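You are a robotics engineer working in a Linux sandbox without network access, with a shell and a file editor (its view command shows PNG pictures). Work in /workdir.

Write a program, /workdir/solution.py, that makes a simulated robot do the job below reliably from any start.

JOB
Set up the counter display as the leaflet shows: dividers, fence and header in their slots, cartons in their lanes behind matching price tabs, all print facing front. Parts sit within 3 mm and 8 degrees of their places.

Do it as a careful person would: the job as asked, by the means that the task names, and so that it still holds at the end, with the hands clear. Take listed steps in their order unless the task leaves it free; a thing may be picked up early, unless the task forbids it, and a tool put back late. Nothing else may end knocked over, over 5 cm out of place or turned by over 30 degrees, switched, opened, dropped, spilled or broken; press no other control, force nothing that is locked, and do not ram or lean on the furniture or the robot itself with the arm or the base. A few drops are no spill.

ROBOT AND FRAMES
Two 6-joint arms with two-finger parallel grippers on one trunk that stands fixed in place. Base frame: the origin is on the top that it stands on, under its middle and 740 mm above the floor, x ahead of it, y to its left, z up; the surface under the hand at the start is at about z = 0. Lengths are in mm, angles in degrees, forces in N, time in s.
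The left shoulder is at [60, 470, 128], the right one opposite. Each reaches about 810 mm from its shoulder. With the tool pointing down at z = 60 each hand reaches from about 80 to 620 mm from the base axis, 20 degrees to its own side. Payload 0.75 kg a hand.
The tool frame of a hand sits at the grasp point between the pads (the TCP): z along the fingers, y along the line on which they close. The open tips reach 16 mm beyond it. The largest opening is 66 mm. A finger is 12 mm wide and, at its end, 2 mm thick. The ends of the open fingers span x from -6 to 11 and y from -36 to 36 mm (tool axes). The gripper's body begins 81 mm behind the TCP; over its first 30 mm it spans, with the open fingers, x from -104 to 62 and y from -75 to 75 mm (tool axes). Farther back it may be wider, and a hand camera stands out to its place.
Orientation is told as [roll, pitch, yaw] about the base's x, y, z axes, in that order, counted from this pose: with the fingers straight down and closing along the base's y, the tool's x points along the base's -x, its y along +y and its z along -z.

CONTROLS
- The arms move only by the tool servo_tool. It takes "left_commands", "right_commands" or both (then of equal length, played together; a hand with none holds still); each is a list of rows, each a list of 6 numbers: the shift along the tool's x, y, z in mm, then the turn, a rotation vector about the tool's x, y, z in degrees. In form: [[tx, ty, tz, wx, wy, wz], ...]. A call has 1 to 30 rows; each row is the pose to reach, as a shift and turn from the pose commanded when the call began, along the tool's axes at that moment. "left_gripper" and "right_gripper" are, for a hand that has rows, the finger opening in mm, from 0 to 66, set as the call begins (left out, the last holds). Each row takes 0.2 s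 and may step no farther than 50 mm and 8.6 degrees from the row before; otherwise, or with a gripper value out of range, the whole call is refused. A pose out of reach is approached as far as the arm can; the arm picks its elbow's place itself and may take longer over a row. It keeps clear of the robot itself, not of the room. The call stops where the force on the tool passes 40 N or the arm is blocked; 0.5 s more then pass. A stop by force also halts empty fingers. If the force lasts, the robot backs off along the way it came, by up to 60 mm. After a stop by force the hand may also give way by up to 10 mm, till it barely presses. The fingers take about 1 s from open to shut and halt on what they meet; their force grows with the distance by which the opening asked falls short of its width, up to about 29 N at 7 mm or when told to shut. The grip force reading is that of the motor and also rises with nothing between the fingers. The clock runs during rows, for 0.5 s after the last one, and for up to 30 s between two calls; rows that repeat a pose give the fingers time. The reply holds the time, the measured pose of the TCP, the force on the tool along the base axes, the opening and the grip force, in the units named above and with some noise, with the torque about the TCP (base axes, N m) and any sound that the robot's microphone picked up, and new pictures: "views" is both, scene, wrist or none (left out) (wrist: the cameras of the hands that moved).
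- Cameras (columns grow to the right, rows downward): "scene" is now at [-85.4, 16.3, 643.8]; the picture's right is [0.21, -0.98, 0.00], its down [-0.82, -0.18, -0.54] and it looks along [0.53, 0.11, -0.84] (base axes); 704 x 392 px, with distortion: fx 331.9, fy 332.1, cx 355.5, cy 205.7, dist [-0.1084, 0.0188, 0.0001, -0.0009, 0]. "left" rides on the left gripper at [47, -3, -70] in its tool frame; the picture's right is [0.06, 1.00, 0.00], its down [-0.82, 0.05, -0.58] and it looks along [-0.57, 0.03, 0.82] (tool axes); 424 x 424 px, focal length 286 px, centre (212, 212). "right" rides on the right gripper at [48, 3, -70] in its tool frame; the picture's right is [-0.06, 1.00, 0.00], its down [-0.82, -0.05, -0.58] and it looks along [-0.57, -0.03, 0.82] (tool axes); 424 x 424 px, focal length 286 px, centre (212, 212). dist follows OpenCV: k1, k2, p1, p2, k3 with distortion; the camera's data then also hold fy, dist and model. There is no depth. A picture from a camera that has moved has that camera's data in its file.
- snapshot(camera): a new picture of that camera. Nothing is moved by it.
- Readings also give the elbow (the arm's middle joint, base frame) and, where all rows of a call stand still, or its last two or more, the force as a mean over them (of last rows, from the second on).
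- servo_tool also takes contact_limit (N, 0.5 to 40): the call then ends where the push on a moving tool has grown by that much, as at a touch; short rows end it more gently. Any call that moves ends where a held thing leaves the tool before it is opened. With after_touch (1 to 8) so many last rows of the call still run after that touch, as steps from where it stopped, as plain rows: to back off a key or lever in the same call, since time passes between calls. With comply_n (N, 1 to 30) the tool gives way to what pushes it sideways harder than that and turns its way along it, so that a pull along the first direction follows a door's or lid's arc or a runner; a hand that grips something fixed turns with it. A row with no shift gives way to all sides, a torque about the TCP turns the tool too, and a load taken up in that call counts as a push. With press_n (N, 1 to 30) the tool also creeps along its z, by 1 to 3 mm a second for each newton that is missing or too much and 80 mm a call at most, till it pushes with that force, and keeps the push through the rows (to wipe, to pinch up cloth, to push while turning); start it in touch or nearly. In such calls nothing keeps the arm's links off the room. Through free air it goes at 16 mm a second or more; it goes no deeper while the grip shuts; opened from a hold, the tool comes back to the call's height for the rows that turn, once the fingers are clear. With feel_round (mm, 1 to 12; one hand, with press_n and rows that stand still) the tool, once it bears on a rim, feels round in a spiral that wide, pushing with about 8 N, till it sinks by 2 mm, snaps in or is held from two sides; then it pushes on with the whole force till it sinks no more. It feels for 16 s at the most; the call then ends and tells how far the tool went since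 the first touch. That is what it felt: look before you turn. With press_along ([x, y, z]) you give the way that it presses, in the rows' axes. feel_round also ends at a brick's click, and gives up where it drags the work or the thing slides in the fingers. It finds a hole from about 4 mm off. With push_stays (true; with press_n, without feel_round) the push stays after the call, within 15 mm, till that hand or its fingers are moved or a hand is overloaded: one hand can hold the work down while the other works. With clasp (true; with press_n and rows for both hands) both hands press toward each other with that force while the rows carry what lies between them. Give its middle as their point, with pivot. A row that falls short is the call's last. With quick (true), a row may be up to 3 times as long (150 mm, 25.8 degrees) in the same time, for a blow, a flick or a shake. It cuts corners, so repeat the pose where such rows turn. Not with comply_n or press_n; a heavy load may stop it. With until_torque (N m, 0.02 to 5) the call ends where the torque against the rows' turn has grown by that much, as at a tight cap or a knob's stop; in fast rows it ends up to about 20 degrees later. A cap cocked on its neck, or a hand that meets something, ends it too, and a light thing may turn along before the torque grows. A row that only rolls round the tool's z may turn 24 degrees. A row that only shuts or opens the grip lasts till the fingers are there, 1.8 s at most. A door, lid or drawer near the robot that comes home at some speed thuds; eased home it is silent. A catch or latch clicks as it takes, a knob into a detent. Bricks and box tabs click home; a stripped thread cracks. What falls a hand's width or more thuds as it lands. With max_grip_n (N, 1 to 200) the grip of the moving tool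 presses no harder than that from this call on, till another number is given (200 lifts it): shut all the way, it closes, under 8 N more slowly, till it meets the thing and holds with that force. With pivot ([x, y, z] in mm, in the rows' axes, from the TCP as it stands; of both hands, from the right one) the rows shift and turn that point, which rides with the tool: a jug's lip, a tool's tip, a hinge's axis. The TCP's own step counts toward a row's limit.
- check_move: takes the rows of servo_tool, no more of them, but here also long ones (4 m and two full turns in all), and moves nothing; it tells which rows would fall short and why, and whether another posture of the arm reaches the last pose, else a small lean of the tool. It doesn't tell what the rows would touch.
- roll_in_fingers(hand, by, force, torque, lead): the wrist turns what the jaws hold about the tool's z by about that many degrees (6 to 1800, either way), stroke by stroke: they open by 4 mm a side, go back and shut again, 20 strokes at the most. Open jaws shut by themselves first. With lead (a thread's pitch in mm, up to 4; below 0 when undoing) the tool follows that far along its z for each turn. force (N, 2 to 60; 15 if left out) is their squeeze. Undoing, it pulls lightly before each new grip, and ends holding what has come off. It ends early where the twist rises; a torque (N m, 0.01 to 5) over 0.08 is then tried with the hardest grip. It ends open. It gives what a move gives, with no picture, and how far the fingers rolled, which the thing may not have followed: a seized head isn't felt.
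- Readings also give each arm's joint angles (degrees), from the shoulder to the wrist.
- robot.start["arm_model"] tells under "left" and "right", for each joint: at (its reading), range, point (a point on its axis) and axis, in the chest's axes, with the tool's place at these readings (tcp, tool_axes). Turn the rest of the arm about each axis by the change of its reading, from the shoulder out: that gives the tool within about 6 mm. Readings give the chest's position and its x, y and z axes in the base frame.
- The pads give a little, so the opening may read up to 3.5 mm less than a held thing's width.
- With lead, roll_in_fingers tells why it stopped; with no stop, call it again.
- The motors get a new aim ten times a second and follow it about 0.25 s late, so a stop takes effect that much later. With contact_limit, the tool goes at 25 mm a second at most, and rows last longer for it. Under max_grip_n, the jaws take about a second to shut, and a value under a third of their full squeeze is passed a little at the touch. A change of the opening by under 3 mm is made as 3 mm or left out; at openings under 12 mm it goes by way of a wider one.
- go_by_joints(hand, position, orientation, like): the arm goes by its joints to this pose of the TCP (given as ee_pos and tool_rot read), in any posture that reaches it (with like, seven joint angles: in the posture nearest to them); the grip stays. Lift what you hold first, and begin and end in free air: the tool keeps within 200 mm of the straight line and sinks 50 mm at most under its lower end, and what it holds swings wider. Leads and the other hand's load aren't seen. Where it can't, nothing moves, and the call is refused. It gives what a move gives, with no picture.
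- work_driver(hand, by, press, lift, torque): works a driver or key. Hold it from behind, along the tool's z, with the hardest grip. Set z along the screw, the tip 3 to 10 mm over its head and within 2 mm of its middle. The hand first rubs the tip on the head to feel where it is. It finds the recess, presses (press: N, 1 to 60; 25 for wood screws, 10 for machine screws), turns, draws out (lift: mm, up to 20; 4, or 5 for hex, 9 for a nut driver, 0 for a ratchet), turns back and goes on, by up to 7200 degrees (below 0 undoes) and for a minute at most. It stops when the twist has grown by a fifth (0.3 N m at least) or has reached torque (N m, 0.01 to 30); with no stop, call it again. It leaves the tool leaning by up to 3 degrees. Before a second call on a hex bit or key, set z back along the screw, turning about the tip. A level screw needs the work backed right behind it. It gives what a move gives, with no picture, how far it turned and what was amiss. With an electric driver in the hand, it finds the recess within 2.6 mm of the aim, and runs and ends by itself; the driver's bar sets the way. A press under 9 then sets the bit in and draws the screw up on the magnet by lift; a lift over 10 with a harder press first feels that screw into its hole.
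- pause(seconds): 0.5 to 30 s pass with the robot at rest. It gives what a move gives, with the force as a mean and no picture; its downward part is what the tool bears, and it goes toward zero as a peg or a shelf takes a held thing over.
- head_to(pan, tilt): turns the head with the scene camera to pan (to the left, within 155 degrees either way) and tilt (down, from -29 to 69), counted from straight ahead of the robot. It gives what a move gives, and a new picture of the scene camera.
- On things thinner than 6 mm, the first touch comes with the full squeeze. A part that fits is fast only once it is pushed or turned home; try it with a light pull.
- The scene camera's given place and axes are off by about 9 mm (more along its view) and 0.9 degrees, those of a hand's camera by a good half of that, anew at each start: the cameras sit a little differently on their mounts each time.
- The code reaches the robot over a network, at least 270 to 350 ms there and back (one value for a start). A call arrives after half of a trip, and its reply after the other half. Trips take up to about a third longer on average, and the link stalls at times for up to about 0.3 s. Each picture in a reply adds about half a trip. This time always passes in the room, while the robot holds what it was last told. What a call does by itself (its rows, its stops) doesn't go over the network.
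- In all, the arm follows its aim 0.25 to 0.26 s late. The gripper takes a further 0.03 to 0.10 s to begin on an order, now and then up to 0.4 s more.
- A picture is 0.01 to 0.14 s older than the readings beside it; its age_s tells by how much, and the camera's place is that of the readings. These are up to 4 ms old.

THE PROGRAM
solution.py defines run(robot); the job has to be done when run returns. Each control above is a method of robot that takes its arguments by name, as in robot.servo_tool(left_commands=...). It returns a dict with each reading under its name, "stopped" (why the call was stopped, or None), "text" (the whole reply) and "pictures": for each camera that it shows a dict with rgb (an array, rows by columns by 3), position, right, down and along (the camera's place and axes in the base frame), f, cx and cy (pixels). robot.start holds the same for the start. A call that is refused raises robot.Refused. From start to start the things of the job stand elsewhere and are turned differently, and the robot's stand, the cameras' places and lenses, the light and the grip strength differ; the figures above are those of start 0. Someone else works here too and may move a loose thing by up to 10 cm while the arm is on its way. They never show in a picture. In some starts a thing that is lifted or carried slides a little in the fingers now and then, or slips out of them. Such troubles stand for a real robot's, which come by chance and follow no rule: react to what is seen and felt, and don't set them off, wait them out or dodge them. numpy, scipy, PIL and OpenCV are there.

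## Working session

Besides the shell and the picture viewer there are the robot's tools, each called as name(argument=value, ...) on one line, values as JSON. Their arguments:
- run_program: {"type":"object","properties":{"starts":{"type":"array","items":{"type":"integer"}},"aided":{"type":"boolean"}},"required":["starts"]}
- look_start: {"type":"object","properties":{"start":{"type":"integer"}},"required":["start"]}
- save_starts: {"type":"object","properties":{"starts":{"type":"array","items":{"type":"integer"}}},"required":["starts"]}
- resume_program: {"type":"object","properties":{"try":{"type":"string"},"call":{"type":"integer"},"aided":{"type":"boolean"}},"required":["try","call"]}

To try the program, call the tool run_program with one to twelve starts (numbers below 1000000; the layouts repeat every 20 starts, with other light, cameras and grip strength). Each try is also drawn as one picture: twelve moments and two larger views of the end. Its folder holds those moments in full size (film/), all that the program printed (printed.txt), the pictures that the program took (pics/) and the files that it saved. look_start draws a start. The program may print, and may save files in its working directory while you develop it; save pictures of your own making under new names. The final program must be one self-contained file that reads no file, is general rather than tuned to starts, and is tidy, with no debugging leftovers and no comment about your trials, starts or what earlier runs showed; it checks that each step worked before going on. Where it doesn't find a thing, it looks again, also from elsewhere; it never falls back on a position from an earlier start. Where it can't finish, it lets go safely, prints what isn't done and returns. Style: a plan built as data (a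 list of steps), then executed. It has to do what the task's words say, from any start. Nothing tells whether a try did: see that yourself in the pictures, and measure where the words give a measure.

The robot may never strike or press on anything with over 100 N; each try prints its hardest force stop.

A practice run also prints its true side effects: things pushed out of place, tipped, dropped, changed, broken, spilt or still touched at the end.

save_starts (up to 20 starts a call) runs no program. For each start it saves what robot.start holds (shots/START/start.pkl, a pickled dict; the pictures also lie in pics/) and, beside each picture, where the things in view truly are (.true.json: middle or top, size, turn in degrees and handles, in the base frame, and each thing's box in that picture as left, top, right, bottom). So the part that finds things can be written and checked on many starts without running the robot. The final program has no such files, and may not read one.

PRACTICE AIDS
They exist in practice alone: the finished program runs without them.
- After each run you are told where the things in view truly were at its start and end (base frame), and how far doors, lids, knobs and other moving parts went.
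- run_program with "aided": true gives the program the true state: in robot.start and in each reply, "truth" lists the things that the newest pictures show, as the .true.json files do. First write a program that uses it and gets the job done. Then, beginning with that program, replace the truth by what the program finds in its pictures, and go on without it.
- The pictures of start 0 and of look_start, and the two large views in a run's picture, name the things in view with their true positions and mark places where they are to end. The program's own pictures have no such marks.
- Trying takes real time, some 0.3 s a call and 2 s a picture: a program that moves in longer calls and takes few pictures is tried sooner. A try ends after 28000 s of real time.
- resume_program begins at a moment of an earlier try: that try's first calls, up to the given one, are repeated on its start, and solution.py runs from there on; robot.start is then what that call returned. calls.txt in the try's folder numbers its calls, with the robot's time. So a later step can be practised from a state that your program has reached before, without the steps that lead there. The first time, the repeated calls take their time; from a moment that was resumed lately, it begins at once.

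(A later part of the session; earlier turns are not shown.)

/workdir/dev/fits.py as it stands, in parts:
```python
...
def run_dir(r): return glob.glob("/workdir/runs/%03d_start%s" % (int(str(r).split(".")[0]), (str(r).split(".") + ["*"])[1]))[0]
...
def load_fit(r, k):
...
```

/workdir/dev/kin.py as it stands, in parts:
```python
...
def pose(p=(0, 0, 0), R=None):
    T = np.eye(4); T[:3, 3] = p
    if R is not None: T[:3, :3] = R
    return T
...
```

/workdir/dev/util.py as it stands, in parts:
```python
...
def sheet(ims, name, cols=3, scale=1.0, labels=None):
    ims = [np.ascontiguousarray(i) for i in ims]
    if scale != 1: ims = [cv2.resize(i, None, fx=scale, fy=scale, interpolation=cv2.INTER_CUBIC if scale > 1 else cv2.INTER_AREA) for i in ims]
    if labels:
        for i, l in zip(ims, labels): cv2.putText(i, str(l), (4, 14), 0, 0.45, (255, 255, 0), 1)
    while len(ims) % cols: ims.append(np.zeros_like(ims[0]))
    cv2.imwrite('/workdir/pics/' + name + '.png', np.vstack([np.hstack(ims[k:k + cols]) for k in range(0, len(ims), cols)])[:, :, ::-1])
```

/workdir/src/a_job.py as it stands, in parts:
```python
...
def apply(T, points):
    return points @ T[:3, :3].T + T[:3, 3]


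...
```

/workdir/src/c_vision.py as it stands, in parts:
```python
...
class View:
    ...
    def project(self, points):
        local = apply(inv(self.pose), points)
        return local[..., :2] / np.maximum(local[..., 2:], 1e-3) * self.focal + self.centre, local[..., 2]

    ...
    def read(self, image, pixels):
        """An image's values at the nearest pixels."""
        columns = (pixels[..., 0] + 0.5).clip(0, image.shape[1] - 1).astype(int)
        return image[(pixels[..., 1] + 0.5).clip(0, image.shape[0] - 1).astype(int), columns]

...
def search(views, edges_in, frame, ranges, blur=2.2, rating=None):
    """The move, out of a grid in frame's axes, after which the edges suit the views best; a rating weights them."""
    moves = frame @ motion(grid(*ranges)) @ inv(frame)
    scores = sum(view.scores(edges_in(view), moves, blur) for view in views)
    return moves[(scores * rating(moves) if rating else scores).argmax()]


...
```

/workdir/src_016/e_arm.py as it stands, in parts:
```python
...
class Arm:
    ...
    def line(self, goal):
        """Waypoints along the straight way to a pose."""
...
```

run_program(starts=[200,201,203,204,205,209,211,212,213,214,216,218])

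```text
start 200: the program ran to its end; ended at 1623 s after 710 calls; force stops 0; side effects: none; picture: runs/018_start200/film.png
truly, at the start (base frame, mm): lane divider middle [320.0, -165.0, 30.0], turned 0.0 degrees; lane divider middle [320.0, -220.0, 30.0], turned 0.0 degrees; lane divider middle [320.0, -275.0, 30.0], turned 0.0 degrees; lane divider middle [320.0, -330.0, 30.0], turned 0.0 degrees; front fence middle [195.0, -250.0, 30.0], turned -90.0 degrees; header panel middle [441.0, -280.0, 82.0], turned -90.0 degrees; orange price tab middle [190.0, 345.0, 28.0], turned -90.0 degrees; peg carton middle [262.0, 350.0, 41.0], turned -87.0 degrees; peg carton middle [262.0, 262.0, 41.0], turned -92.0 degrees; peg carton middle [262.0, 174.0, 41.0], turned -89.0 degrees; teal price tab middle [190.0, 260.0, 28.0], turned -90.0 degrees; straw carton middle [422.0, 350.0, 60.0], turned -92.0 degrees; straw carton middle [422.0, 262.0, 60.0], turned -89.0 degrees; purple price tab middle [190.0, 175.0, 28.0], turned -90.0 degrees; tea light carton middle [340.0, 350.0, 41.0], turned -89.0 degrees; tea light carton middle [340.0, 262.0, 41.0], turned -87.0 degrees
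truly, at the end (base frame, mm): lane divider middle [294.0, 87.0, 36.0], turned 0.0 degrees; lane divider middle [294.0, 27.0, 36.0], turned 0.0 degrees; lane divider middle [294.0, -18.0, 36.0], turned 0.0 degrees; lane divider middle [294.0, -78.0, 36.0], turned 0.0 degrees; front fence middle [213.0, 4.0, 36.0], turned -90.0 degrees; header panel middle [375.0, 5.0, 88.0], turned -90.0 degrees; orange price tab middle [190.0, 57.0, 34.0], turned -90.0 degrees; peg carton middle [294.0, 57.0, 47.0], turned -90.0 degrees; peg carton middle [253.0, 58.0, 47.0], turned -90.0 degrees; peg carton middle [335.0, 57.0, 47.0], turned -90.0 degrees; teal price tab middle [191.0, 4.0, 34.0], turned -90.0 degrees; straw carton middle [265.0, 3.0, 66.0], turned -89.0 degrees; straw carton middle [325.0, 5.0, 66.0], turned -90.0 degrees; purple price tab middle [190.0, -48.0, 34.0], turned -90.0 degrees; tea light carton middle [294.0, -49.0, 47.0], turned -90.0 degrees; tea light carton middle [252.0, -47.0, 47.0], turned -90.0 degrees
the tea light carton slipped out of the fingers; trying again
the tea light carton is not where it was; trying again
cpu 141 real 1607

start 201: the program ran to its end; ended at 1679 s after 783 calls; force stops 0; side effects: none; picture: runs/018_start201/film.png
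truly, at the start (base frame, mm): lane divider middle [370.0, -215.0, 30.0], turned 0.0 degrees; lane divider middle [370.0, -270.0, 30.0], turned 0.0 degrees; lane divider middle [370.0, -325.0, 30.0], turned 0.0 degrees; lane divider middle [370.0, -380.0, 30.0], turned 0.0 degrees; front fence middle [245.0, -300.0, 30.0], turned -90.0 degrees; header panel middle [491.0, -330.0, 82.0], turned -90.0 degrees; orange price tab middle [240.0, 295.0, 28.0], turned -90.0 degrees; peg carton middle [312.0, 300.0, 41.0], turned -87.0 degrees; peg carton middle [312.0, 212.0, 41.0], turned -92.0 degrees; peg carton middle [312.0, 124.0, 41.0], turned -89.0 degrees; teal price tab middle [240.0, 210.0, 28.0], turned -90.0 degrees; straw carton middle [472.0, 300.0, 60.0], turned -92.0 degrees; straw carton middle [472.0, 212.0, 60.0], turned -89.0 degrees; purple price tab middle [240.0, 125.0, 28.0], turned -90.0 degrees; tea light carton middle [390.0, 300.0, 41.0], turned -89.0 degrees; tea light carton middle [390.0, 212.0, 41.0], turned -87.0 degrees
truly, at the end (base frame, mm): lane divider middle [344.0, 37.0, 36.0], turned 0.0 degrees; lane divider middle [343.0, -23.0, 36.0], turned 0.0 degrees; lane divider middle [343.0, -68.0, 36.0], turned 0.0 degrees; lane divider middle [343.0, -129.0, 36.0], turned 0.0 degrees; front fence middle [262.0, -46.0, 36.0], turned -90.0 degrees; header panel middle [425.0, -46.0, 88.0], turned -90.0 degrees; orange price tab middle [240.0, 7.0, 34.0], turned -90.0 degrees; peg carton middle [342.0, 7.0, 47.0], turned -90.0 degrees; peg carton middle [302.0, 6.0, 47.0], turned -90.0 degrees; peg carton middle [384.0, 7.0, 47.0], turned -90.0 degrees; teal price tab middle [240.0, -45.0, 34.0], turned -90.0 degrees; straw carton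 middle [312.0, -47.0, 66.0], turned -90.0 degrees; straw carton middle [374.0, -45.0, 66.0], turned -90.0 degrees; purple price tab middle [240.0, -97.0, 34.0], turned -90.0 degrees; tea light carton middle [343.0, -98.0, 47.0], turned -90.0 degrees; tea light carton middle [301.0, -98.0, 47.0], turned -90.0 degrees
the header is off its place; trying again
cpu 148 real 1871

start 203: the program ran to its end; ended at 1466 s after 662 calls; force stops 0; side effects: none; picture: runs/018_start203/film.png
truly, at the start (base frame, mm): lane divider middle [370.0, -215.0, 30.0], turned 0.0 degrees; lane divider middle [370.0, -270.0, 30.0], turned 0.0 degrees; lane divider middle [370.0, -325.0, 30.0], turned 0.0 degrees; lane divider middle [370.0, -380.0, 30.0], turned 0.0 degrees; front fence middle [245.0, -300.0, 30.0], turned -90.0 degrees; header panel middle [491.0, -330.0, 82.0], turned -90.0 degrees; orange price tab middle [240.0, 295.0, 28.0], turned -90.0 degrees; peg carton middle [312.0, 300.0, 41.0], turned -87.0 degrees; peg carton middle [312.0, 212.0, 41.0], turned -92.0 degrees; peg carton middle [292.0, 121.0, 41.0], turned 124.0 degrees; teal price tab middle [240.0, 210.0, 28.0], turned -90.0 degrees; straw carton middle [472.0, 300.0, 60.0], turned -92.0 degrees; straw carton middle [472.0, 212.0, 60.0], turned -89.0 degrees; purple price tab middle [240.0, 125.0, 28.0], turned -90.0 degrees; tea light carton middle [390.0, 300.0, 41.0], turned -89.0 degrees; tea light carton middle [390.0, 212.0, 41.0], turned -87.0 degrees
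truly, at the end (base frame, mm): lane divider middle [344.0, 37.0, 36.0], turned 0.0 degrees; lane divider middle [344.0, -23.0, 36.0], turned 0.0 degrees; lane divider middle [344.0, -68.0, 36.0], turned 0.0 degrees; lane divider middle [343.0, -128.0, 36.0], turned 0.0 degrees; front fence middle [263.0, -46.0, 36.0], turned -90.0 degrees; header panel middle [425.0, -45.0, 88.0], turned -90.0 degrees; orange price tab middle [240.0, 7.0, 34.0], turned -90.0 degrees; peg carton middle [343.0, 7.0, 47.0], turned -90.0 degrees; peg carton middle [303.0, 7.0, 47.0], turned -90.0 degrees; peg carton middle [385.0, 7.0, 47.0], turned -90.0 degrees; teal price tab middle [241.0, -45.0, 34.0], turned -90.0 degrees; straw carton middle [313.0, -45.0, 66.0], turned -90.0 degrees; straw carton middle [374.0, -46.0, 66.0], turned -90.0 degrees; purple price tab middle [240.0, -98.0, 34.0], turned -90.0 degrees; tea light carton middle [342.0, -97.0, 47.0], turned -90.0 degrees; tea light carton middle [302.0, -98.0, 47.0], turned -90.0 degrees
cpu 129 real 1472

start 204: the program ran to its end; ended at 1677 s after 780 calls; force stops 0; side effects: none; picture: runs/018_start204/film.png
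truly, at the start (base frame, mm): lane divider middle [370.0, -215.0, 30.0], turned 0.0 degrees; lane divider middle [370.0, -270.0, 30.0], turned 0.0 degrees; lane divider middle [370.0, -325.0, 30.0], turned 0.0 degrees; lane divider middle [370.0, -380.0, 30.0], turned 0.0 degrees; front fence middle [245.0, -300.0, 30.0], turned -90.0 degrees; header panel middle [493.0, -330.0, 82.0], turned -90.0 degrees; orange price tab middle [240.0, 295.0, 28.0], turned -90.0 degrees; peg carton middle [310.0, 309.0, 41.0], turned 87.0 degrees; peg carton middle [312.0, 212.0, 41.0], turned -92.0 degrees; peg carton middle [312.0, 124.0, 41.0], turned -89.0 degrees; teal price tab middle [240.0, 210.0, 28.0], turned -90.0 degrees; straw carton middle [472.0, 300.0, 60.0], turned -92.0 degrees; straw carton middle [472.0, 212.0, 60.0], turned -89.0 degrees; purple price tab middle [240.0, 125.0, 28.0], turned -90.0 degrees; tea light carton middle [390.0, 300.0, 41.0], turned -89.0 degrees; tea light carton middle [390.0, 212.0, 41.0], turned -87.0 degrees
truly, at the end (base frame, mm): lane divider middle [346.0, 38.0, 36.0], turned 0.0 degrees; lane divider middle [345.0, -22.0, 36.0], turned 0.0 degrees; lane divider middle [346.0, -67.0, 36.0], turned 0.0 degrees; lane divider middle [345.0, -128.0, 36.0], turned 0.0 degrees; front fence middle [264.0, -44.0, 36.0], turned 90.0 degrees; header panel middle [427.0, -44.0, 88.0], turned -90.0 degrees; orange price tab middle [242.0, 8.0, 34.0], turned -90.0 degrees; peg carton middle [346.0, 8.0, 47.0], turned -90.0 degrees; peg carton middle [304.0, 9.0, 47.0], turned -90.0 degrees; peg carton middle [386.0, 8.0, 47.0], turned -90.0 degrees; teal price tab middle [242.0, -45.0, 34.0], turned -90.0 degrees; straw carton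 middle [315.0, -45.0, 66.0], turned -90.0 degrees; straw carton middle [376.0, -46.0, 66.0], turned -90.0 degrees; purple price tab middle [243.0, -98.0, 34.0], turned -90.0 degrees; tea light carton middle [345.0, -97.0, 47.0], turned -90.0 degrees; tea light carton middle [304.0, -97.0, 47.0], turned -90.0 degrees
the fence could not be made out in its place; trying again
cpu 147 real 1835

start 205: the program ran to its end; ended at 1456 s after 704 calls; force stops 0; side effects: none; picture: runs/018_start205/film.png
truly, at the start (base frame, mm): lane divider middle [370.0, -215.0, 30.0], turned 0.0 degrees; lane divider middle [370.0, -270.0, 30.0], turned 0.0 degrees; lane divider middle [370.0, -325.0, 30.0], turned 0.0 degrees; lane divider middle [370.0, -380.0, 30.0], turned 0.0 degrees; front fence middle [245.0, -300.0, 30.0], turned -90.0 degrees; header panel middle [491.0, -330.0, 82.0], turned -90.0 degrees; orange price tab middle [240.0, 295.0, 28.0], turned -90.0 degrees; peg carton middle [312.0, 300.0, 41.0], turned -87.0 degrees; peg carton middle [312.0, 212.0, 41.0], turned -92.0 degrees; peg carton middle [301.0, 126.0, 41.0], turned 29.0 degrees; teal price tab middle [240.0, 210.0, 28.0], turned -90.0 degrees; straw carton middle [472.0, 300.0, 60.0], turned -92.0 degrees; straw carton middle [472.0, 212.0, 60.0], turned -89.0 degrees; purple price tab middle [240.0, 125.0, 28.0], turned -90.0 degrees; tea light carton middle [390.0, 300.0, 41.0], turned -89.0 degrees; tea light carton middle [390.0, 212.0, 41.0], turned -87.0 degrees
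truly, at the end (base frame, mm): lane divider middle [345.0, 37.0, 36.0], turned 0.0 degrees; lane divider middle [345.0, -23.0, 36.0], turned 0.0 degrees; lane divider middle [345.0, -68.0, 36.0], turned 0.0 degrees; lane divider middle [344.0, -129.0, 36.0], turned 0.0 degrees; front fence middle [263.0, -45.0, 36.0], turned -90.0 degrees; header panel middle [426.0, -45.0, 88.0], turned -90.0 degrees; orange price tab middle [241.0, 7.0, 34.0], turned -90.0 degrees; peg carton middle [345.0, 7.0, 47.0], turned -90.0 degrees; peg carton middle [303.0, 7.0, 47.0], turned -90.0 degrees; peg carton middle [385.0, 7.0, 47.0], turned -90.0 degrees; teal price tab middle [241.0, -46.0, 34.0], turned -90.0 degrees; straw carton middle [313.0, -46.0, 66.0], turned -90.0 degrees; straw carton middle [375.0, -45.0, 66.0], turned -90.0 degrees; purple price tab middle [241.0, -98.0, 34.0], turned -90.0 degrees; tea light carton middle [344.0, -98.0, 47.0], turned -90.0 degrees; tea light carton middle [303.0, -98.0, 47.0], turned -90.0 degrees
the peg carton is off its place; trying again
cpu 130 real 1494

start 209: the program ran to its end; ended at 1429 s after 652 calls; force stops 0; side effects: none; picture: runs/018_start209/film.png
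truly, at the start (base frame, mm): lane divider middle [320.0, -165.0, 30.0], turned 0.0 degrees; lane divider middle [320.0, -220.0, 30.0], turned 0.0 degrees; lane divider middle [320.0, -275.0, 30.0], turned 0.0 degrees; lane divider middle [320.0, -330.0, 30.0], turned 0.0 degrees; front fence middle [195.0, -250.0, 30.0], turned -90.0 degrees; header panel middle [441.0, -280.0, 82.0], turned -90.0 degrees; orange price tab middle [190.0, 345.0, 28.0], turned -90.0 degrees; peg carton middle [262.0, 350.0, 41.0], turned -87.0 degrees; peg carton middle [262.0, 262.0, 41.0], turned -92.0 degrees; peg carton middle [262.0, 174.0, 41.0], turned -89.0 degrees; teal price tab middle [190.0, 260.0, 28.0], turned -90.0 degrees; straw carton middle [422.0, 350.0, 60.0], turned -92.0 degrees; straw carton middle [422.0, 262.0, 60.0], turned -89.0 degrees; purple price tab middle [190.0, 175.0, 28.0], turned -90.0 degrees; tea light carton middle [340.0, 350.0, 41.0], turned -89.0 degrees; tea light carton middle [345.0, 254.0, 41.0], turned -73.0 degrees
truly, at the end (base frame, mm): lane divider middle [295.0, 88.0, 36.0], turned 0.0 degrees; lane divider middle [295.0, 28.0, 36.0], turned 0.0 degrees; lane divider middle [296.0, -17.0, 36.0], turned 0.0 degrees; lane divider middle [296.0, -77.0, 36.0], turned 0.0 degrees; front fence middle [214.0, 6.0, 36.0], turned -90.0 degrees; header panel middle [378.0, 6.0, 88.0], turned -90.0 degrees; orange price tab middle [191.0, 58.0, 34.0], turned -90.0 degrees; peg carton middle [295.0, 58.0, 47.0], turned -90.0 degrees; peg carton middle [255.0, 58.0, 47.0], turned -90.0 degrees; peg carton middle [336.0, 58.0, 47.0], turned -90.0 degrees; teal price tab middle [193.0, 5.0, 34.0], turned -90.0 degrees; straw carton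 middle [265.0, 5.0, 66.0], turned -90.0 degrees; straw carton middle [326.0, 5.0, 66.0], turned -90.0 degrees; purple price tab middle [192.0, -48.0, 34.0], turned -90.0 degrees; tea light carton middle [295.0, -48.0, 47.0], turned -90.0 degrees; tea light carton middle [254.0, -47.0, 47.0], turned -90.0 degrees
cpu 124 real 1538

start 211: the program ran to its end; ended at 1577 s after 716 calls; force stops 0; side effects: none; picture: runs/018_start211/film.png
truly, at the start (base frame, mm): lane divider middle [370.0, -215.0, 30.0], turned 0.0 degrees; lane divider middle [370.0, -270.0, 30.0], turned 0.0 degrees; lane divider middle [370.0, -325.0, 30.0], turned 0.0 degrees; lane divider middle [370.0, -380.0, 30.0], turned 0.0 degrees; front fence middle [245.0, -300.0, 30.0], turned -90.0 degrees; header panel middle [494.0, -330.0, 82.0], turned -90.0 degrees; orange price tab middle [240.0, 295.0, 28.0], turned -90.0 degrees; peg carton middle [305.0, 311.0, 41.0], turned 7.0 degrees; peg carton middle [312.0, 212.0, 41.0], turned -92.0 degrees; peg carton middle [312.0, 124.0, 41.0], turned -89.0 degrees; teal price tab middle [240.0, 210.0, 28.0], turned -90.0 degrees; straw carton middle [472.0, 300.0, 60.0], turned -92.0 degrees; straw carton middle [472.0, 212.0, 60.0], turned -89.0 degrees; purple price tab middle [240.0, 125.0, 28.0], turned -90.0 degrees; tea light carton middle [390.0, 300.0, 41.0], turned -89.0 degrees; tea light carton middle [390.0, 212.0, 41.0], turned -87.0 degrees
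truly, at the end (base frame, mm): lane divider middle [345.0, 38.0, 36.0], turned 0.0 degrees; lane divider middle [345.0, -22.0, 36.0], turned 0.0 degrees; lane divider middle [345.0, -67.0, 36.0], turned 0.0 degrees; lane divider middle [345.0, -127.0, 36.0], turned 0.0 degrees; front fence middle [264.0, -45.0, 36.0], turned -90.0 degrees; header panel middle [427.0, -44.0, 88.0], turned -90.0 degrees; orange price tab middle [241.0, 7.0, 34.0], turned -90.0 degrees; peg carton middle [347.0, 9.0, 47.0], turned -90.0 degrees; peg carton middle [304.0, 8.0, 47.0], turned -90.0 degrees; peg carton middle [386.0, 9.0, 47.0], turned -90.0 degrees; teal price tab middle [242.0, -45.0, 34.0], turned -90.0 degrees; straw carton middle [315.0, -45.0, 66.0], turned -90.0 degrees; straw carton middle [375.0, -44.0, 66.0], turned -90.0 degrees; purple price tab middle [242.0, -98.0, 34.0], turned -90.0 degrees; tea light carton middle [346.0, -97.0, 47.0], turned -90.0 degrees; tea light carton middle [304.0, -98.0, 47.0], turned -90.0 degrees
the tea light carton is not where it was; trying again
cpu 136 real 1589

start 212: the program ran to its end; ended at 2167 s after 862 calls; force stops 0; side effects: none; picture: runs/018_start212/film.png
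truly, at the start (base frame, mm): lane divider middle [370.0, -265.0, 30.0], turned 0.0 degrees; lane divider middle [370.0, -320.0, 30.0], turned 0.0 degrees; lane divider middle [370.0, -375.0, 30.0], turned 0.0 degrees; lane divider middle [370.0, -430.0, 30.0], turned 0.0 degrees; front fence middle [245.0, -350.0, 30.0], turned -90.0 degrees; header panel middle [494.0, -380.0, 82.0], turned -90.0 degrees; orange price tab middle [240.0, 245.0, 28.0], turned -90.0 degrees; peg carton middle [318.0, 259.0, 41.0], turned 95.0 degrees; peg carton middle [307.0, 176.0, 41.0], turned 10.0 degrees; peg carton middle [312.0, 74.0, 41.0], turned -89.0 degrees; teal price tab middle [240.0, 160.0, 28.0], turned -90.0 degrees; straw carton middle [472.0, 250.0, 60.0], turned -92.0 degrees; straw carton middle [472.0, 162.0, 60.0], turned -89.0 degrees; purple price tab middle [240.0, 75.0, 28.0], turned -90.0 degrees; tea light carton middle [390.0, 250.0, 41.0], turned -89.0 degrees; tea light carton middle [390.0, 162.0, 41.0], turned -87.0 degrees
truly, at the end (base frame, mm): lane divider middle [345.0, -12.0, 36.0], turned 0.0 degrees; lane divider middle [346.0, -72.0, 36.0], turned 0.0 degrees; lane divider middle [345.0, -117.0, 36.0], turned 0.0 degrees; lane divider middle [346.0, -177.0, 36.0], turned 0.0 degrees; front fence middle [265.0, -94.0, 36.0], turned -90.0 degrees; header panel middle [495.0, -380.0, 82.0], turned -90.0 degrees; orange price tab middle [242.0, -42.0, 34.0], turned -90.0 degrees; peg carton middle [318.0, 259.0, 41.0], turned 95.0 degrees; peg carton middle [305.0, -41.0, 47.0], turned -90.0 degrees; peg carton middle [386.0, -43.0, 47.0], turned -90.0 degrees; teal price tab middle [242.0, -94.0, 34.0], turned -90.0 degrees; straw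 carton middle [472.0, 250.0, 60.0], turned -92.0 degrees; straw carton middle [472.0, 162.0, 60.0], turned -89.0 degrees; purple price tab middle [242.0, -147.0, 34.0], turned -90.0 degrees; tea light carton middle [346.0, -147.0, 47.0], turned -90.0 degrees; tea light carton middle [305.0, -147.0, 47.0], turned -90.0 degrees
the peg carton is not where it was; trying again
the peg carton is not where it was; trying again
the peg carton is not where it was; trying again
the peg carton is not where it was; trying again
the peg carton is not where it was; trying again
the peg carton is not where it was; trying again
the peg carton is not where it was; trying again
the peg carton is not where it was; trying again
the peg carton is not where it was; trying again
the peg carton is not where it was; trying again
the peg carton is not where it was; trying again
the peg carton is not where it was; trying again
the peg carton is not where it was; trying again
the peg carton is not where it was; trying again
the peg carton is not where it was; trying again
the peg carton is not where it was; trying again
Not done: the peg carton at x = 0.5, y = 52.5 in the tray.
Not done: the straw carton at x = 31.2, y = 0 in the tray.
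Not done: the straw carton at x = -29.8, y = 0 in the tray.
Not done: the header at x = 82.3, y = 0 in the tray.
cpu 179 real 1965

start 213: the program ran to its end; ended at 1623 s after 731 calls; force stops 0; side effects: none; picture: runs/018_start213/film.png
truly, at the start (base frame, mm): lane divider middle [370.0, -165.0, 30.0], turned 0.0 degrees; lane divider middle [370.0, -220.0, 30.0], turned 0.0 degrees; lane divider middle [370.0, -275.0, 30.0], turned 0.0 degrees; lane divider middle [370.0, -330.0, 30.0], turned 0.0 degrees; front fence middle [245.0, -250.0, 30.0], turned -90.0 degrees; header panel middle [493.0, -280.0, 82.0], turned -90.0 degrees; orange price tab middle [240.0, 345.0, 28.0], turned -90.0 degrees; peg carton middle [312.0, 350.0, 41.0], turned -87.0 degrees; peg carton middle [312.0, 262.0, 41.0], turned -92.0 degrees; peg carton middle [312.0, 174.0, 41.0], turned -89.0 degrees; teal price tab middle [240.0, 260.0, 28.0], turned -90.0 degrees; straw carton middle [472.0, 350.0, 60.0], turned -92.0 degrees; straw carton middle [472.0, 262.0, 60.0], turned -89.0 degrees; purple price tab middle [240.0, 175.0, 28.0], turned -90.0 degrees; tea light carton middle [382.0, 365.0, 41.0], turned 93.0 degrees; tea light carton middle [390.0, 262.0, 41.0], turned -87.0 degrees
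truly, at the end (base frame, mm): lane divider middle [346.0, 88.0, 36.0], turned 0.0 degrees; lane divider middle [346.0, 28.0, 36.0], turned 0.0 degrees; lane divider middle [346.0, -18.0, 36.0], turned 0.0 degrees; lane divider middle [346.0, -78.0, 36.0], turned -180.0 degrees; front fence middle [265.0, 5.0, 36.0], turned -90.0 degrees; header panel middle [427.0, 5.0, 88.0], turned -90.0 degrees; orange price tab middle [243.0, 57.0, 34.0], turned -90.0 degrees; peg carton middle [346.0, 58.0, 47.0], turned -90.0 degrees; peg carton middle [305.0, 58.0, 47.0], turned -90.0 degrees; peg carton middle [387.0, 58.0, 47.0], turned -90.0 degrees; teal price tab middle [242.0, 5.0, 34.0], turned -90.0 degrees; straw carton middle [317.0, 7.0, 66.0], turned -90.0 degrees; straw carton middle [377.0, 5.0, 66.0], turned -90.0 degrees; purple price tab middle [242.0, -48.0, 34.0], turned -90.0 degrees; tea light carton middle [346.0, -48.0, 47.0], turned -90.0 degrees; tea light carton middle [304.0, -48.0, 47.0], turned -90.0 degrees
the divider slipped out of the fingers; trying again
the straw carton is off its place; trying again
the straw carton has shifted in the fingers; trying again
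cpu 133 real 1679

start 214: the program ran to its end; ended at 1490 s after 707 calls; force stops 0; side effects: none; picture: runs/018_start214/film.png
truly, at the start (base frame, mm): lane divider middle [370.0, -215.0, 30.0], turned 0.0 degrees; lane divider middle [370.0, -270.0, 30.0], turned 0.0 degrees; lane divider middle [370.0, -325.0, 30.0], turned 0.0 degrees; lane divider middle [370.0, -380.0, 30.0], turned 0.0 degrees; front fence middle [245.0, -300.0, 30.0], turned -90.0 degrees; header panel middle [491.0, -330.0, 82.0], turned -90.0 degrees; orange price tab middle [240.0, 295.0, 28.0], turned -90.0 degrees; peg carton middle [312.0, 300.0, 41.0], turned -87.0 degrees; peg carton middle [312.0, 212.0, 41.0], turned -92.0 degrees; peg carton middle [293.0, 113.0, 41.0], turned -161.0 degrees; teal price tab middle [240.0, 210.0, 28.0], turned -90.0 degrees; straw carton middle [472.0, 300.0, 60.0], turned -92.0 degrees; straw carton middle [472.0, 212.0, 60.0], turned -89.0 degrees; purple price tab middle [240.0, 125.0, 28.0], turned -90.0 degrees; tea light carton middle [390.0, 300.0, 41.0], turned -89.0 degrees; tea light carton middle [390.0, 212.0, 41.0], turned -87.0 degrees
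truly, at the end (base frame, mm): lane divider middle [344.0, 37.0, 36.0], turned 0.0 degrees; lane divider middle [344.0, -23.0, 36.0], turned 0.0 degrees; lane divider middle [343.0, -69.0, 36.0], turned 0.0 degrees; lane divider middle [343.0, -128.0, 36.0], turned 0.0 degrees; front fence middle [262.0, -46.0, 36.0], turned -90.0 degrees; header panel middle [426.0, -46.0, 88.0], turned -90.0 degrees; orange price tab middle [240.0, 7.0, 34.0], turned -90.0 degrees; peg carton middle [344.0, 7.0, 47.0], turned -90.0 degrees; peg carton middle [302.0, 7.0, 47.0], turned -90.0 degrees; peg carton middle [384.0, 7.0, 47.0], turned -90.0 degrees; teal price tab middle [240.0, -45.0, 34.0], turned -90.0 degrees; straw carton middle [313.0, -45.0, 66.0], turned -90.0 degrees; straw carton middle [375.0, -45.0, 66.0], turned -90.0 degrees; purple price tab middle [240.0, -98.0, 34.0], turned -90.0 degrees; tea light carton middle [344.0, -98.0, 47.0], turned -90.0 degrees; tea light carton middle [303.0, -98.0, 47.0], turned -90.0 degrees
the tea light carton slipped out of the fingers; trying again
cpu 128 real 1519

start 216: the program ran to its end; ended at 701 s after 291 calls; force stops 0; side effects: none; picture: runs/018_start216/film.png
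truly, at the start (base frame, mm): lane divider middle [370.0, -215.0, 30.0], turned 0.0 degrees; lane divider middle [370.0, -270.0, 30.0], turned 0.0 degrees; lane divider middle [370.0, -325.0, 30.0], turned 0.0 degrees; lane divider middle [370.0, -380.0, 30.0], turned 0.0 degrees; front fence middle [245.0, -300.0, 30.0], turned -90.0 degrees; header panel middle [491.0, -330.0, 82.0], turned -90.0 degrees; orange price tab middle [240.0, 295.0, 28.0], turned -90.0 degrees; peg carton middle [312.0, 300.0, 41.0], turned -87.0 degrees; peg carton middle [312.0, 212.0, 41.0], turned -92.0 degrees; peg carton middle [298.0, 139.0, 41.0], turned 104.0 degrees; teal price tab middle [240.0, 210.0, 28.0], turned -90.0 degrees; straw carton middle [472.0, 300.0, 60.0], turned -92.0 degrees; straw carton middle [472.0, 212.0, 60.0], turned -89.0 degrees; purple price tab middle [240.0, 125.0, 28.0], turned -90.0 degrees; tea light carton middle [390.0, 300.0, 41.0], turned -89.0 degrees; tea light carton middle [390.0, 212.0, 41.0], turned -87.0 degrees
truly, at the end (base frame, mm): lane divider middle [345.0, 37.0, 36.0], turned 0.0 degrees; lane divider middle [345.0, -22.0, 36.0], turned 0.0 degrees; lane divider middle [345.0, -67.0, 36.0], turned 0.0 degrees; lane divider middle [346.0, -127.0, 36.0], turned 0.0 degrees; front fence middle [264.0, -46.0, 36.0], turned -90.0 degrees; header panel middle [490.0, -330.0, 82.0], turned -90.0 degrees; orange price tab middle [240.0, 295.0, 28.0], turned -90.0 degrees; peg carton middle [312.0, 300.0, 41.0], turned -87.0 degrees; peg carton middle [312.0, 212.0, 41.0], turned -92.0 degrees; peg carton middle [298.0, 139.0, 41.0], turned 104.0 degrees; teal price tab middle [240.0, 210.0, 28.0], turned -90.0 degrees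; straw carton middle [472.0, 300.0, 60.0], turned -92.0 degrees; straw carton middle [472.0, 212.0, 60.0], turned -89.0 degrees; purple price tab middle [251.0, -104.0, 38.0], turned -85.0 degrees; tea light carton middle [390.0, 300.0, 41.0], turned -89.0 degrees; tea light carton middle [390.0, 212.0, 41.0], turned -87.0 degrees
the purple tab could not be made out in its place; trying again
no way to grip the fallen purple tab; trying again
no way to grip the fallen purple tab; trying again
no way to grip the fallen purple tab; trying again
no way to grip the fallen purple tab; trying again
no way to grip the fallen purple tab; trying again
no way to grip the fallen purple tab; trying again
no way to grip the fallen purple tab; trying again
no way to grip the fallen purple tab; trying again
no way to grip the fallen purple tab; trying again
no way to grip the fallen purple tab; trying again
no way to grip the fallen purple tab; trying again
no way to grip the fallen purple tab; trying again
no way to grip the fallen purple tab; trying again
no way to grip the fallen purple tab; trying again
no way to grip the fallen purple tab; trying again
Not done: the purple tab at x = -103.3, y = -52.5 in the tray.
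Not done: the teal tab at x = -103.3, y = 0 in the tray.
Not done: the orange tab at x = -103.3, y = 52.5 in the tray.
Not done: the tea light carton at x = 41.2, y = -52.5 in the tray.
Not done: the tea light carton at x = -41.2, y = -52.5 in the tray.
Not done: the tea light carton at x = 0.5, y = -52.5 in the tray.
Not done: the peg carton at x = 41.2, y = 52.5 in the tray.
Not done: the peg carton at x = -41.2, y = 52.5 in the tray.
Not done: the peg carton at x = 0.5, y = 52.5 in the tray.
Not done: the straw carton at x = 31.2, y = 0 in the tray.
Not done: the straw carton at x = -29.8, y = 0 in the tray.
Not done: the header at x = 82.3, y = 0 in the tray.
cpu 87 real 802

start 218: the program ran to its end; ended at 1634 s after 753 calls; force stops 0; side effects: none; picture: runs/018_start218/film.png
truly, at the start (base frame, mm): lane divider middle [370.0, -215.0, 30.0], turned 0.0 degrees; lane divider middle [370.0, -270.0, 30.0], turned 0.0 degrees; lane divider middle [370.0, -325.0, 30.0], turned 0.0 degrees; lane divider middle [370.0, -380.0, 30.0], turned 0.0 degrees; front fence middle [245.0, -300.0, 30.0], turned -90.0 degrees; header panel middle [493.0, -330.0, 82.0], turned -90.0 degrees; orange price tab middle [240.0, 295.0, 28.0], turned -90.0 degrees; peg carton middle [307.0, 289.0, 41.0], turned -170.0 degrees; peg carton middle [312.0, 212.0, 41.0], turned -92.0 degrees; peg carton middle [312.0, 124.0, 41.0], turned -89.0 degrees; teal price tab middle [240.0, 210.0, 28.0], turned -90.0 degrees; straw carton middle [472.0, 300.0, 60.0], turned -92.0 degrees; straw carton middle [472.0, 212.0, 60.0], turned -89.0 degrees; purple price tab middle [240.0, 125.0, 28.0], turned -90.0 degrees; tea light carton middle [390.0, 300.0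, 41.0], turned -89.0 degrees; tea light carton middle [390.0, 212.0, 41.0], turned -87.0 degrees
truly, at the end (base frame, mm): lane divider middle [346.0, 38.0, 36.0], turned 0.0 degrees; lane divider middle [346.0, -22.0, 36.0], turned 0.0 degrees; lane divider middle [345.0, -68.0, 36.0], turned 0.0 degrees; lane divider middle [346.0, -128.0, 36.0], turned 0.0 degrees; front fence middle [264.0, -46.0, 36.0], turned -90.0 degrees; header panel middle [428.0, -44.0, 88.0], turned -90.0 degrees; orange price tab middle [243.0, 7.0, 34.0], turned -90.0 degrees; peg carton middle [345.0, 7.0, 47.0], turned -90.0 degrees; peg carton middle [386.0, 7.0, 47.0], turned -90.0 degrees; peg carton middle [305.0, 6.0, 47.0], turned -90.0 degrees; teal price tab middle [242.0, -45.0, 34.0], turned -90.0 degrees; straw carton middle [314.0, -45.0, 66.0], turned -90.0 degrees; straw carton middle [376.0, -43.0, 66.0], turned -90.0 degrees; purple price tab middle [242.0, -98.0, 34.0], turned -90.0 degrees; tea light carton middle [345.0, -97.0, 47.0], turned -90.0 degrees; tea light carton middle [304.0, -97.0, 47.0], turned -90.0 degrees
the tea light carton slipped out of the fingers; trying again
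cpu 143 real 1661
```

```bash
cd /workdir/dev && ./tr 18.216 150 | grep -v "cam sight" | awk '/LEG purple/{f=1} f' | head -42
```

```text
[221 510s] LEG purple tab ('right', 'final', 37, 'yaw 90 tilt -20') cpu 50
[223 519s] #149 body locate purple tab 0.9 46 moved [-4.0 0.3 -0.0 -0.0 0.1 -0.0] at [-105.7 169.9 10.3 -0.0 0.1 0.0]
[223 519s] print side 1.0
[223 519s] LEG purple tab ('right', 'final', 37, 'yaw 90 tilt -20') cpu 51
[225 526s] #150 body locate purple tab 0.9 31 moved [0.4 0.7 -0.0 0.0 0.2 -0.0] at [-105.2 170.7 10.3 -0.0 0.3 -0.]
[227 529s] #151 body locate purple tab 0.6 55 moved [-0.1 -0.7 -0.1 0.0 -0.1 0.5] at [-105.4 169.9 10.1 -0.0 0.2 0.5]
[231 535s] settle right [0.8 -0.1 0.9 -0.0 -0.0 0.2]
[233 541s] glide right [0.0 -1.3 -6.7 -0.5 0.0 -0.2] F [0.3 1.8 -0.7]
[233 541s] PICKED purple tab right 1.9 False
[238 552s] #154 body fit_thin purple tab 0.0 9 moved [0.5 -0.4 -1.3 0.0 -1.0 -0.0] at [-104.8 -54.3 36.9 1.1 -0.4 -0.1]
[238 552s] #155 body fit_thin purple tab 0.3 22 moved [-7.3 -0.1 11.8 0.0 -23.2 -0.1] at [-105.0 -35.3 28.7 23.3 -0.5 0.0]
[240 556s] settle right [-0.7 -0.1 -0.7 -0.0 -0.1 0.0]
[242 570s] feel right [0.4 0.7 -1.1 0.1 0.1 0.0] F [0.6 2.4 0.9]
[244 570s] #158 body fit_thin purple tab 0.2 11 moved [-3.5 -0.1 3.3 0.0 0.4 -0.2] at [-103.4 -49.3 16.6 -0.2 0.3 0.2]
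[244 570s] #159 body fit_thin purple tab 0.3 13 moved [-10.3 0.8 12.8 -0.0 -3.3 -0.1] at [-104.4 -41. 7.2 3.5 0.3 0.0]
[245 574s] glide right [-0.0 0.3 -0.4 0.0 -0.0 -0.1] F [-0.4 -2.5 -0.6]
[247 574s] #162 body tray_in tray 0.8 478 moved [-0.0 0.0 -0. 0. 0. -0.0] at [347.6 -35.9 17.6 0. 0. -0.0]
[247 574s] #163 body fit_thin purple tab 0.3 11 moved [-0.5 0.0 0.0 -0. 0.4 -0.0] at [-104.0 -52.4 13.9 -0.4 0.0 -0.0]
[247 574s] #164 body fit_thin purple tab 0.3 10 moved [-3.4 0.3 6.1 -0.0 -2.4 -0.0] at [-104.3 -47.9 8.3 2.4 0.0 -0.0]
[249 579s] glide right [0.3 -0.5 -0.9 -0.3 0.1 -0.1] F [-0.1 -0.3 -2.2]
[250 579s] #166 body tray_in tray 0.7 455 moved [0.0 -0.0 0. 0. 0. 0.0] at [347.6 -36.0 17.6 0. 0. -0.0]
[251 579s] #168 body fit_thin purple tab 0.1 20 moved [-0.6 0.5 0.8 -0.3 -0.2 1.0] at [-103.9 -51.9 16.8 -0.3 -0.2 1.0]
[251 579s] #169 body fit_thin purple tab 0.1 12 moved [-0.5 -0.8 5.7 -1.0 0.5 0.6] at [-103.8 -53.3 21.7 -1.0 0.5 0.6]
[251 579s] SETBACK the purple tab could not be made out in its place
[254 587s] glide right [-0.1 -0.2 -1.2 -0.4 0.1 0.0] F [0. 0.2 -1.7]
[258 599s] #170 body tray_in tray 0.7 193 moved [0.6 -0.0 0. 0. 0. 0.0] at [348.3 -36.0 17.6 0. 0. -0.0]
[274 655s] #171 body inspect purple tab 0.1 29 moved [-4.7 11.5 -1.8 -3.8 -4.2 4.0] at [-108.0 -40.9 14.1 -3.8 -4.2 4.0]
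[274 655s] #172 fallen purple tab 0.9 6 [252.4 -94.0 38.5] [[0.73, -0.24, -0.6], [0.11, -0.88, 0.4], [-0.68, -0.4, -0.6]]
[274 655s] #173 body inspect purple tab 0.4 100 moved [0.3 0.2 0.1 -1.6 4.4 3.4] at [-95.1 -58.4 20.7 140.6 -7.4 -50.3]
[274 655s] faces [[0.78, -0.26, -0.5], [-0.08, 0.86, -0.5], [0.61, 0.44, 0.6]]
[274 655s] INSPECTED purple tab [252.5 -94.4 38.3] [[0.78, -0.26, -0.5], [-0.08, 0.86, -0.5], [0.61, 0.44, 0.6]]
[274 655s] SETBACK no way to grip the fallen purple tab
[278 669s] #174 body tray_in tray 0.7 201 moved [0.6 -0.1 0. 0. 0. 0.] at [348.3 -36.1 17.6 0. 0. -0.0]
[278 669s] SETBACK no way to grip the fallen purple tab
[279 669s] #175 body tray_in tray 0.7 198 moved [0.6 -0.0 0. 0. 0. 0.0] at [348.3 -36.0 17.6 0. 0. -0.0]
[279 669s] SETBACK no way to grip the fallen purple tab
[280 669s] #176 body tray_in tray 0.7 199 moved [0.7 -0.1 0. 0. 0. -0.0] at [348.3 -36.1 17.6 0. 0. -0.0]
[280 669s] FORGET header [490.9 -321.7 82.] survey
[280 669s] #177 body add header 0.7 97 moved [7.1 -4.6 -0. 0. -0. -2.5] at [141.3 -285.3 64.4 0. -0. 0.5]
[280 669s] SETBACK no way to grip the fallen purple tab
[281 669s] #178 body tray_in tray 0.7 195 moved [0.6 -0.0 0. 0. 0. 0.0] at [348.3 -36.0 17.6 0. 0. 0.0]
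[281 669s] SETBACK no way to grip the fallen purple tab
```

```bash
cd /workdir/dev && ./tr 18.212 150 | grep -v "cam sight\|tray_in\|header" | awk '/PLACED 12/{f=1} f' | head -24; echo; ./tr 18.204 150 | grep -v "cam sight\|tray_in" | grep -B8 -A12 "SETBACK"
```

```text
[544 1169s] PLACED 12 peg carton [1.1 0.8 0.1 0. 0.0 0.1]
[547 1180s] LEG peg carton ('left', 'final', 24, 'yaw 180 tilt 38') cpu 111
[549 1184s] #312 body locate peg carton 0.7 113 moved [-0.6 0.2 -0.1 0.0 0.1 -3.5] at [-27.1 354.7 23.2 0.0 0.1 4.7]
[549 1184s] print side -1.0
[549 1184s] LEG peg carton ('left', 'final', 41, 'yaw -0 tilt -20') cpu 113
[552 1196s] #313 body locate peg carton 0.9 112 moved [1.1 0.6 -0.0 -0.2 -0.0 0.1] at [-28.2 353.9 23.2 -0.3 0.4 -175.0]
[554 1199s] #314 body locate peg carton 0.6 121 moved [-0.5 0.0 0.0 0.0 -0.0 -0.0] at [-27.6 353.9 23.2 -0.4 0.4 -175.1]
[554 1199s] FORGET peg carton [350.0 263.9 40.8] lose
[554 1199s] SETBACK the peg carton is not where it was
[558 1212s] #316 body add peg carton 0.7 31 moved [-0.3 0.2 0. 0. 0. -4.2] at [-26.7 354.7 23.4 0. 0. 5.6]
[569 1242s] #317 fallen peg carton 0.9 5 [350.7 265.0 41.3] [[-0.99, -0.1, 0.0], [0.1, -1.0, 0.0], [0.01, 0.0, 1.0]]
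[569 1242s] faces [[-0.99, -0.1, 0.0], [0.1, -1.0, 0.0], [0.01, 0.0, 1.0]]
[569 1242s] INSPECTED peg carton [350.7 265.0 41.] [[-1.0, -0.1, 0.0], [0.1, -1.0, 0.0], [0.0, 0.0, 1.0]]
[569 1242s] LEG peg carton ('left', 'final', 41, 'yaw -0 tilt -20') cpu 117
[573 1261s] #318 body locate peg carton 0.9 87 moved [0.9 0.9 -0.1 -0.0 -0.2 -0.5] at [-28.3 354.0 23.2 -0.3 0.0 -174.8]
[575 1265s] #319 body locate peg carton 0.6 116 moved [-0.5 0.1 0.0 -0.1 -0.0 -0.2] at [-27.7 353.9 23.3 -0.4 0.2 -175.0]
[575 1265s] FORGET peg carton [349.9 264.0 40.8] lose
[575 1265s] SETBACK the peg carton is not where it was
[579 1278s] #321 body add peg carton 0.7 29 moved [-0.2 0.3 0. 0. 0. -4.2] at [-26.7 354.7 23.4 0. 0. 5.7]
[590 1307s] #322 fallen peg carton 0.9 5 [350.7 264.9 41.5] [[-1.0, -0.09, 0.0], [-0.09, 1.0, -0.0], [-0.01, -0.02, -1.0]]
[590 1307s] faces [[-1.0, -0.09, 0.0], [0.09, -1.0, 0.0], [0.01, 0.02, 1.0]]
[590 1307s] INSPECTED peg carton [350.7 264.9 41.] [[-1.0, -0.09, 0.0], [0.09, -1.0, 0.0], [0.0, 0.0, 1.0]]
[590 1307s] LEG peg carton ('left', 'final', 41, 'yaw -0 tilt -20') cpu 121
[594 1325s] #323 body locate peg carton 0.6 90 moved [0.4 0.6 -0.0 -0.2 -0.1 0.0] at [-27.9 354.2 23.3 -0.1 0.3 -175.0]

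[221 493s] #149 body fit_thin fence 0.7 196 moved [0.8 0.0 0.1 0.0 -0.0 0.0] at [-81.3 -0.4 17.0 0.1 0.1 0.0]
[222 493s] #150 cam face_on 0.9 43 [0.2 -0.5 -0. -0. 0. 0.2]
[222 493s] #151 body face_on fence 0.6 7 moved [-0. 2.8 -0. 0. -0. -0.] at [-81.3 2.4 17.0 0.1 0.1 0.0]
[224 500s] glide right [-0.0 0.8 -2.6 -0.2 0.0 0.0] F [0.1 1.3 -1.6]
[226 500s] #155 body fit_thin fence 0.3 105 moved [0.5 -0.5 -0.9 0.0 0.5 0.0] at [-80.7 -0.5 17.0 0.0 0.5 0.0]
[226 500s] #156 body fit_thin fence 0.3 104 moved [0.5 -0.5 -0.9 0.0 0.4 0.0] at [-80.7 -0.5 17.0 0.0 0.4 0.0]
[227 500s] #157 cam face_on 0.8 67 [0.1 -0.4 -0. -0. -0. 0.2]
[227 500s] #158 body face_on fence 0.8 8 moved [0. 2.9 0. 0. 0. -0.] at [-80.7 2.4 17.0 0.0 0.5 0.0]
[227 500s] SETBACK the fence could not be made out in its place
[230 508s] glide right [-0.5 -0.4 -2.9 -0.3 0.0 -0.1] F [0.6 0.2 -2.3]
[249 571s] #160 body inspect fence 0.6 547 moved [0.4 0.2 -0.0 0.4 -0.7 0.0] at [-80.8 0.2 17.9 0.4 -0.7 0.0]
[249 571s] faces [[-1.0, -0.0, -0.0], [0.0, -1.0, -0.0], [-0.01, -0.01, 1.0]]
[249 571s] INSPECTED fence [267.7 -36.3 35.6] [[-1.0, -0.0, 0.0], [0.0, -1.0, 0.0], [0.0, 0.0, 1.0]]
[249 571s] LEG fence ('right', 'final', 36, 'yaw 90 tilt -0') cpu 54
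[252 586s] #161 body locate fence 0.6 143 moved [1.4 -0.9 -0.0 0.0 -0.7 0.0] at [-82.2 1.1 17.9 -1.2 -0.0 -179.8]
[254 589s] #162 body locate fence 0.6 191 moved [-1.6 0.1 0.0 0.0 1.6 -0.3] at [-80.5 0.9 17.9 -1.3 0.1 179.8]
[258 596s] settle right [-0.4 0.6 -0.3 0.0 -0.1 0.0]
[260 602s] glide right [-0.2 -0.9 -2.6 -0.3 0.0 -0.1] F [-0.2 -0.4 -1.9]
[260 602s] PICKED fence right 1.8 False
[266 619s] #165 body fit_thin fence 0.8 280 moved [-0.3 0.0 0.2 -0.5 0.5 0.3] at [-81.5 -1.2 44.0 -1.2 0.7 -0.3]
[267 619s] #166 cam face_on 0.9 67 [-0.0 -0.4 -0. -0. 0. 0.2]
```

```bash
cd /workdir/dev && python hit.py 18.216:151,154,158,163,168 18.212:314 c=5 s=1.5 crop=330 step=5
```

```text
(no output)
```

View /workdir/pics/f.png

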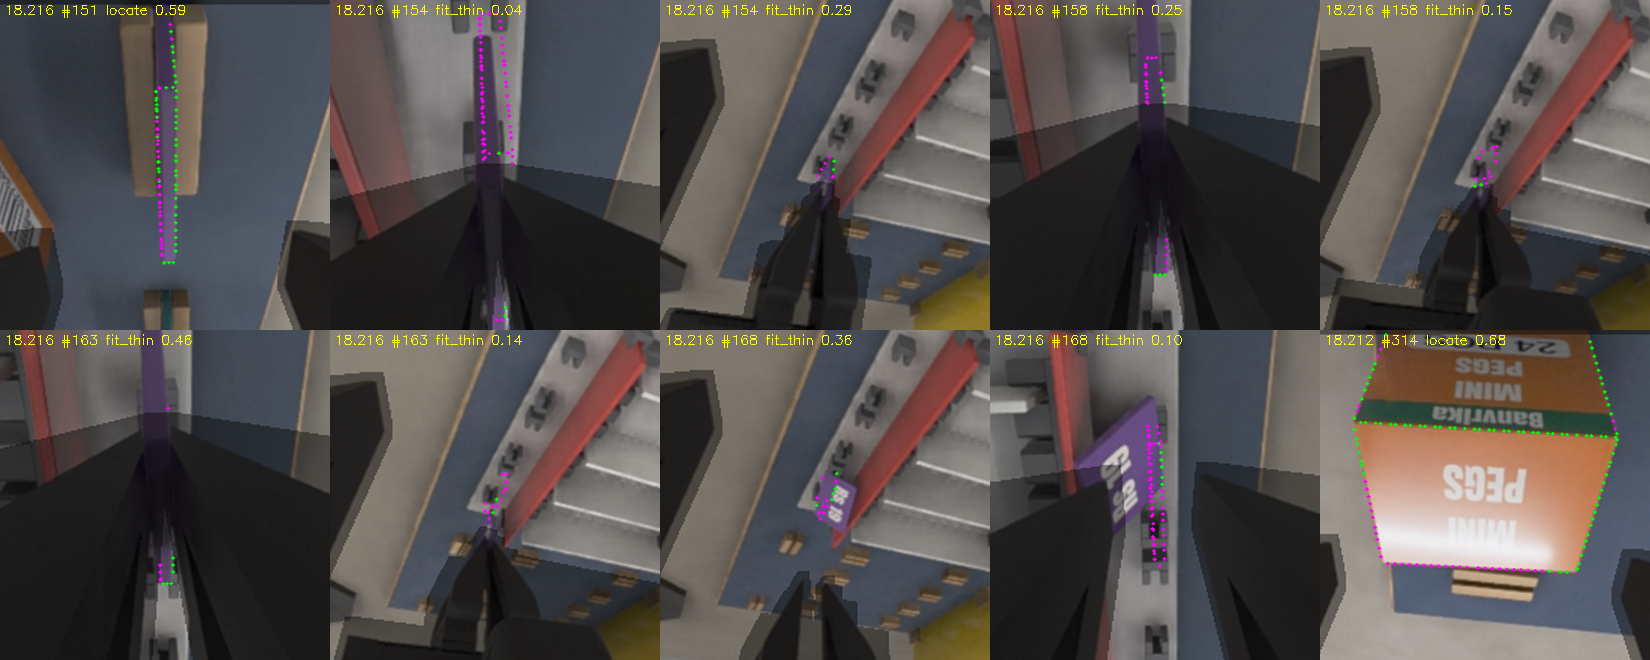

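```bash
cd /workdir/dev && cat > /tmp/v.py <<'EOF'
from fits import *
ims=[];labs=[]
for r,k in (('18.216',154),('18.205',None),('18.214',None)):
    if k is None:
        import re
        k=int(re.search(r'#(\d+) body fit_thin purple tab',open(run_dir(r)+'/trace.txt').read()).group(1))
    d,views,bodies,tg=load_fit(r,k); tg[0].pose=d['before']
    for i,v in enumerate(views):
        im=np.clip((v.image.clip(0)/255.)**0.55*255,0,255).astype(np.uint8); s=1.2 if i==0 else 4
        im=cv2.resize(im,None,fx=s,fy=s,interpolation=cv2.INTER_CUBIC)
        c=v.project(apply(tg[0].pose,tg[0].corners))[0]*s
        for a in range(8):
            for b in (1,2,4):
                if not a&b: cv2.line(im,tuple(c[a].astype(int)),tuple(c[a|b].astype(int)),(0,255,0),1)
        m=np.clip(c.mean(0).astype(int),250,np.array(im.shape[1::-1])-250); ims.append(im[m[1]-250:m[1]+250,m[0]-250:m[0]+250]); labs.append(f'{r} {k}')
        print(r,i,apply(inv(tg[0].pose),v.pose[:3,3]).round())
sheet(ims[0::2]+ims[1::2],'f',3,1,labs[0::2]+labs[1::2])
EOF
PYTHONPATH=. python /tmp/v.py; grep -n "^\[23[3-8] " ../runs/018_start216/trace.txt | cut -c1-170
```

```text
229:[233 541s]   glide right [ 0.03 -1.39 -6.77 -0.5   0.06 -0.26] F [ 0.3  1.8 -0.7]
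230:[233 541s] PICKED purple tab right 1.9 False
231:[237 552s]   #152 cam sight 0.76 181 [-0.02  0.52  0.66  0.47 -0.16 -0.14]
232:[238 552s]   #153 cam sight 0.86 347 [ 0.66 -0.25 -0.26 -0.07 -0.16 -0.07]
233:[238 552s]   #154 body fit_thin purple tab 0.09 9 moved [ 0.5  -0.44 -1.39  0.02 -1.01 -0.01] at [-104.87  -54.39   36.9     1.13   -0.4    -0.14]
234:[238 552s]   #155 body fit_thin purple tab 0.31 22 moved [ -7.31  -0.1   11.86   0.06 -23.23  -0.12] at [-105.09  -35.32   28.74   23.34   -0.5     0.04]Traceback (most recent call last):
  File "/tmp/v.py", line 1, in <module>
    from fits import *
  File "/workdir/dev/fits.py", line 1, in <module>
    from lib import *
  File "/workdir/dev/lib.py", line 2, in <module>
    exec(compile(''.join(open(f).read() for f in sorted(glob.glob('/workdir/src/[a-y]_*.py'))), 'main', 'exec'))
    ~~~~^^^^^^^^^^^^^^^^^^^^^^^^^^^^^^^^^^^^^^^^^^^^^^^^^^^^^^^^^^^^^^^^^^^^^^^^^^^^^^^^^^^^^^^^^^^^^^^^^^^^^^^^
  File "main", line 14, in <module>
    def shot(s):
    ^^^^^^^^^^
ModuleNotFoundError: No module named 'cv2'
```

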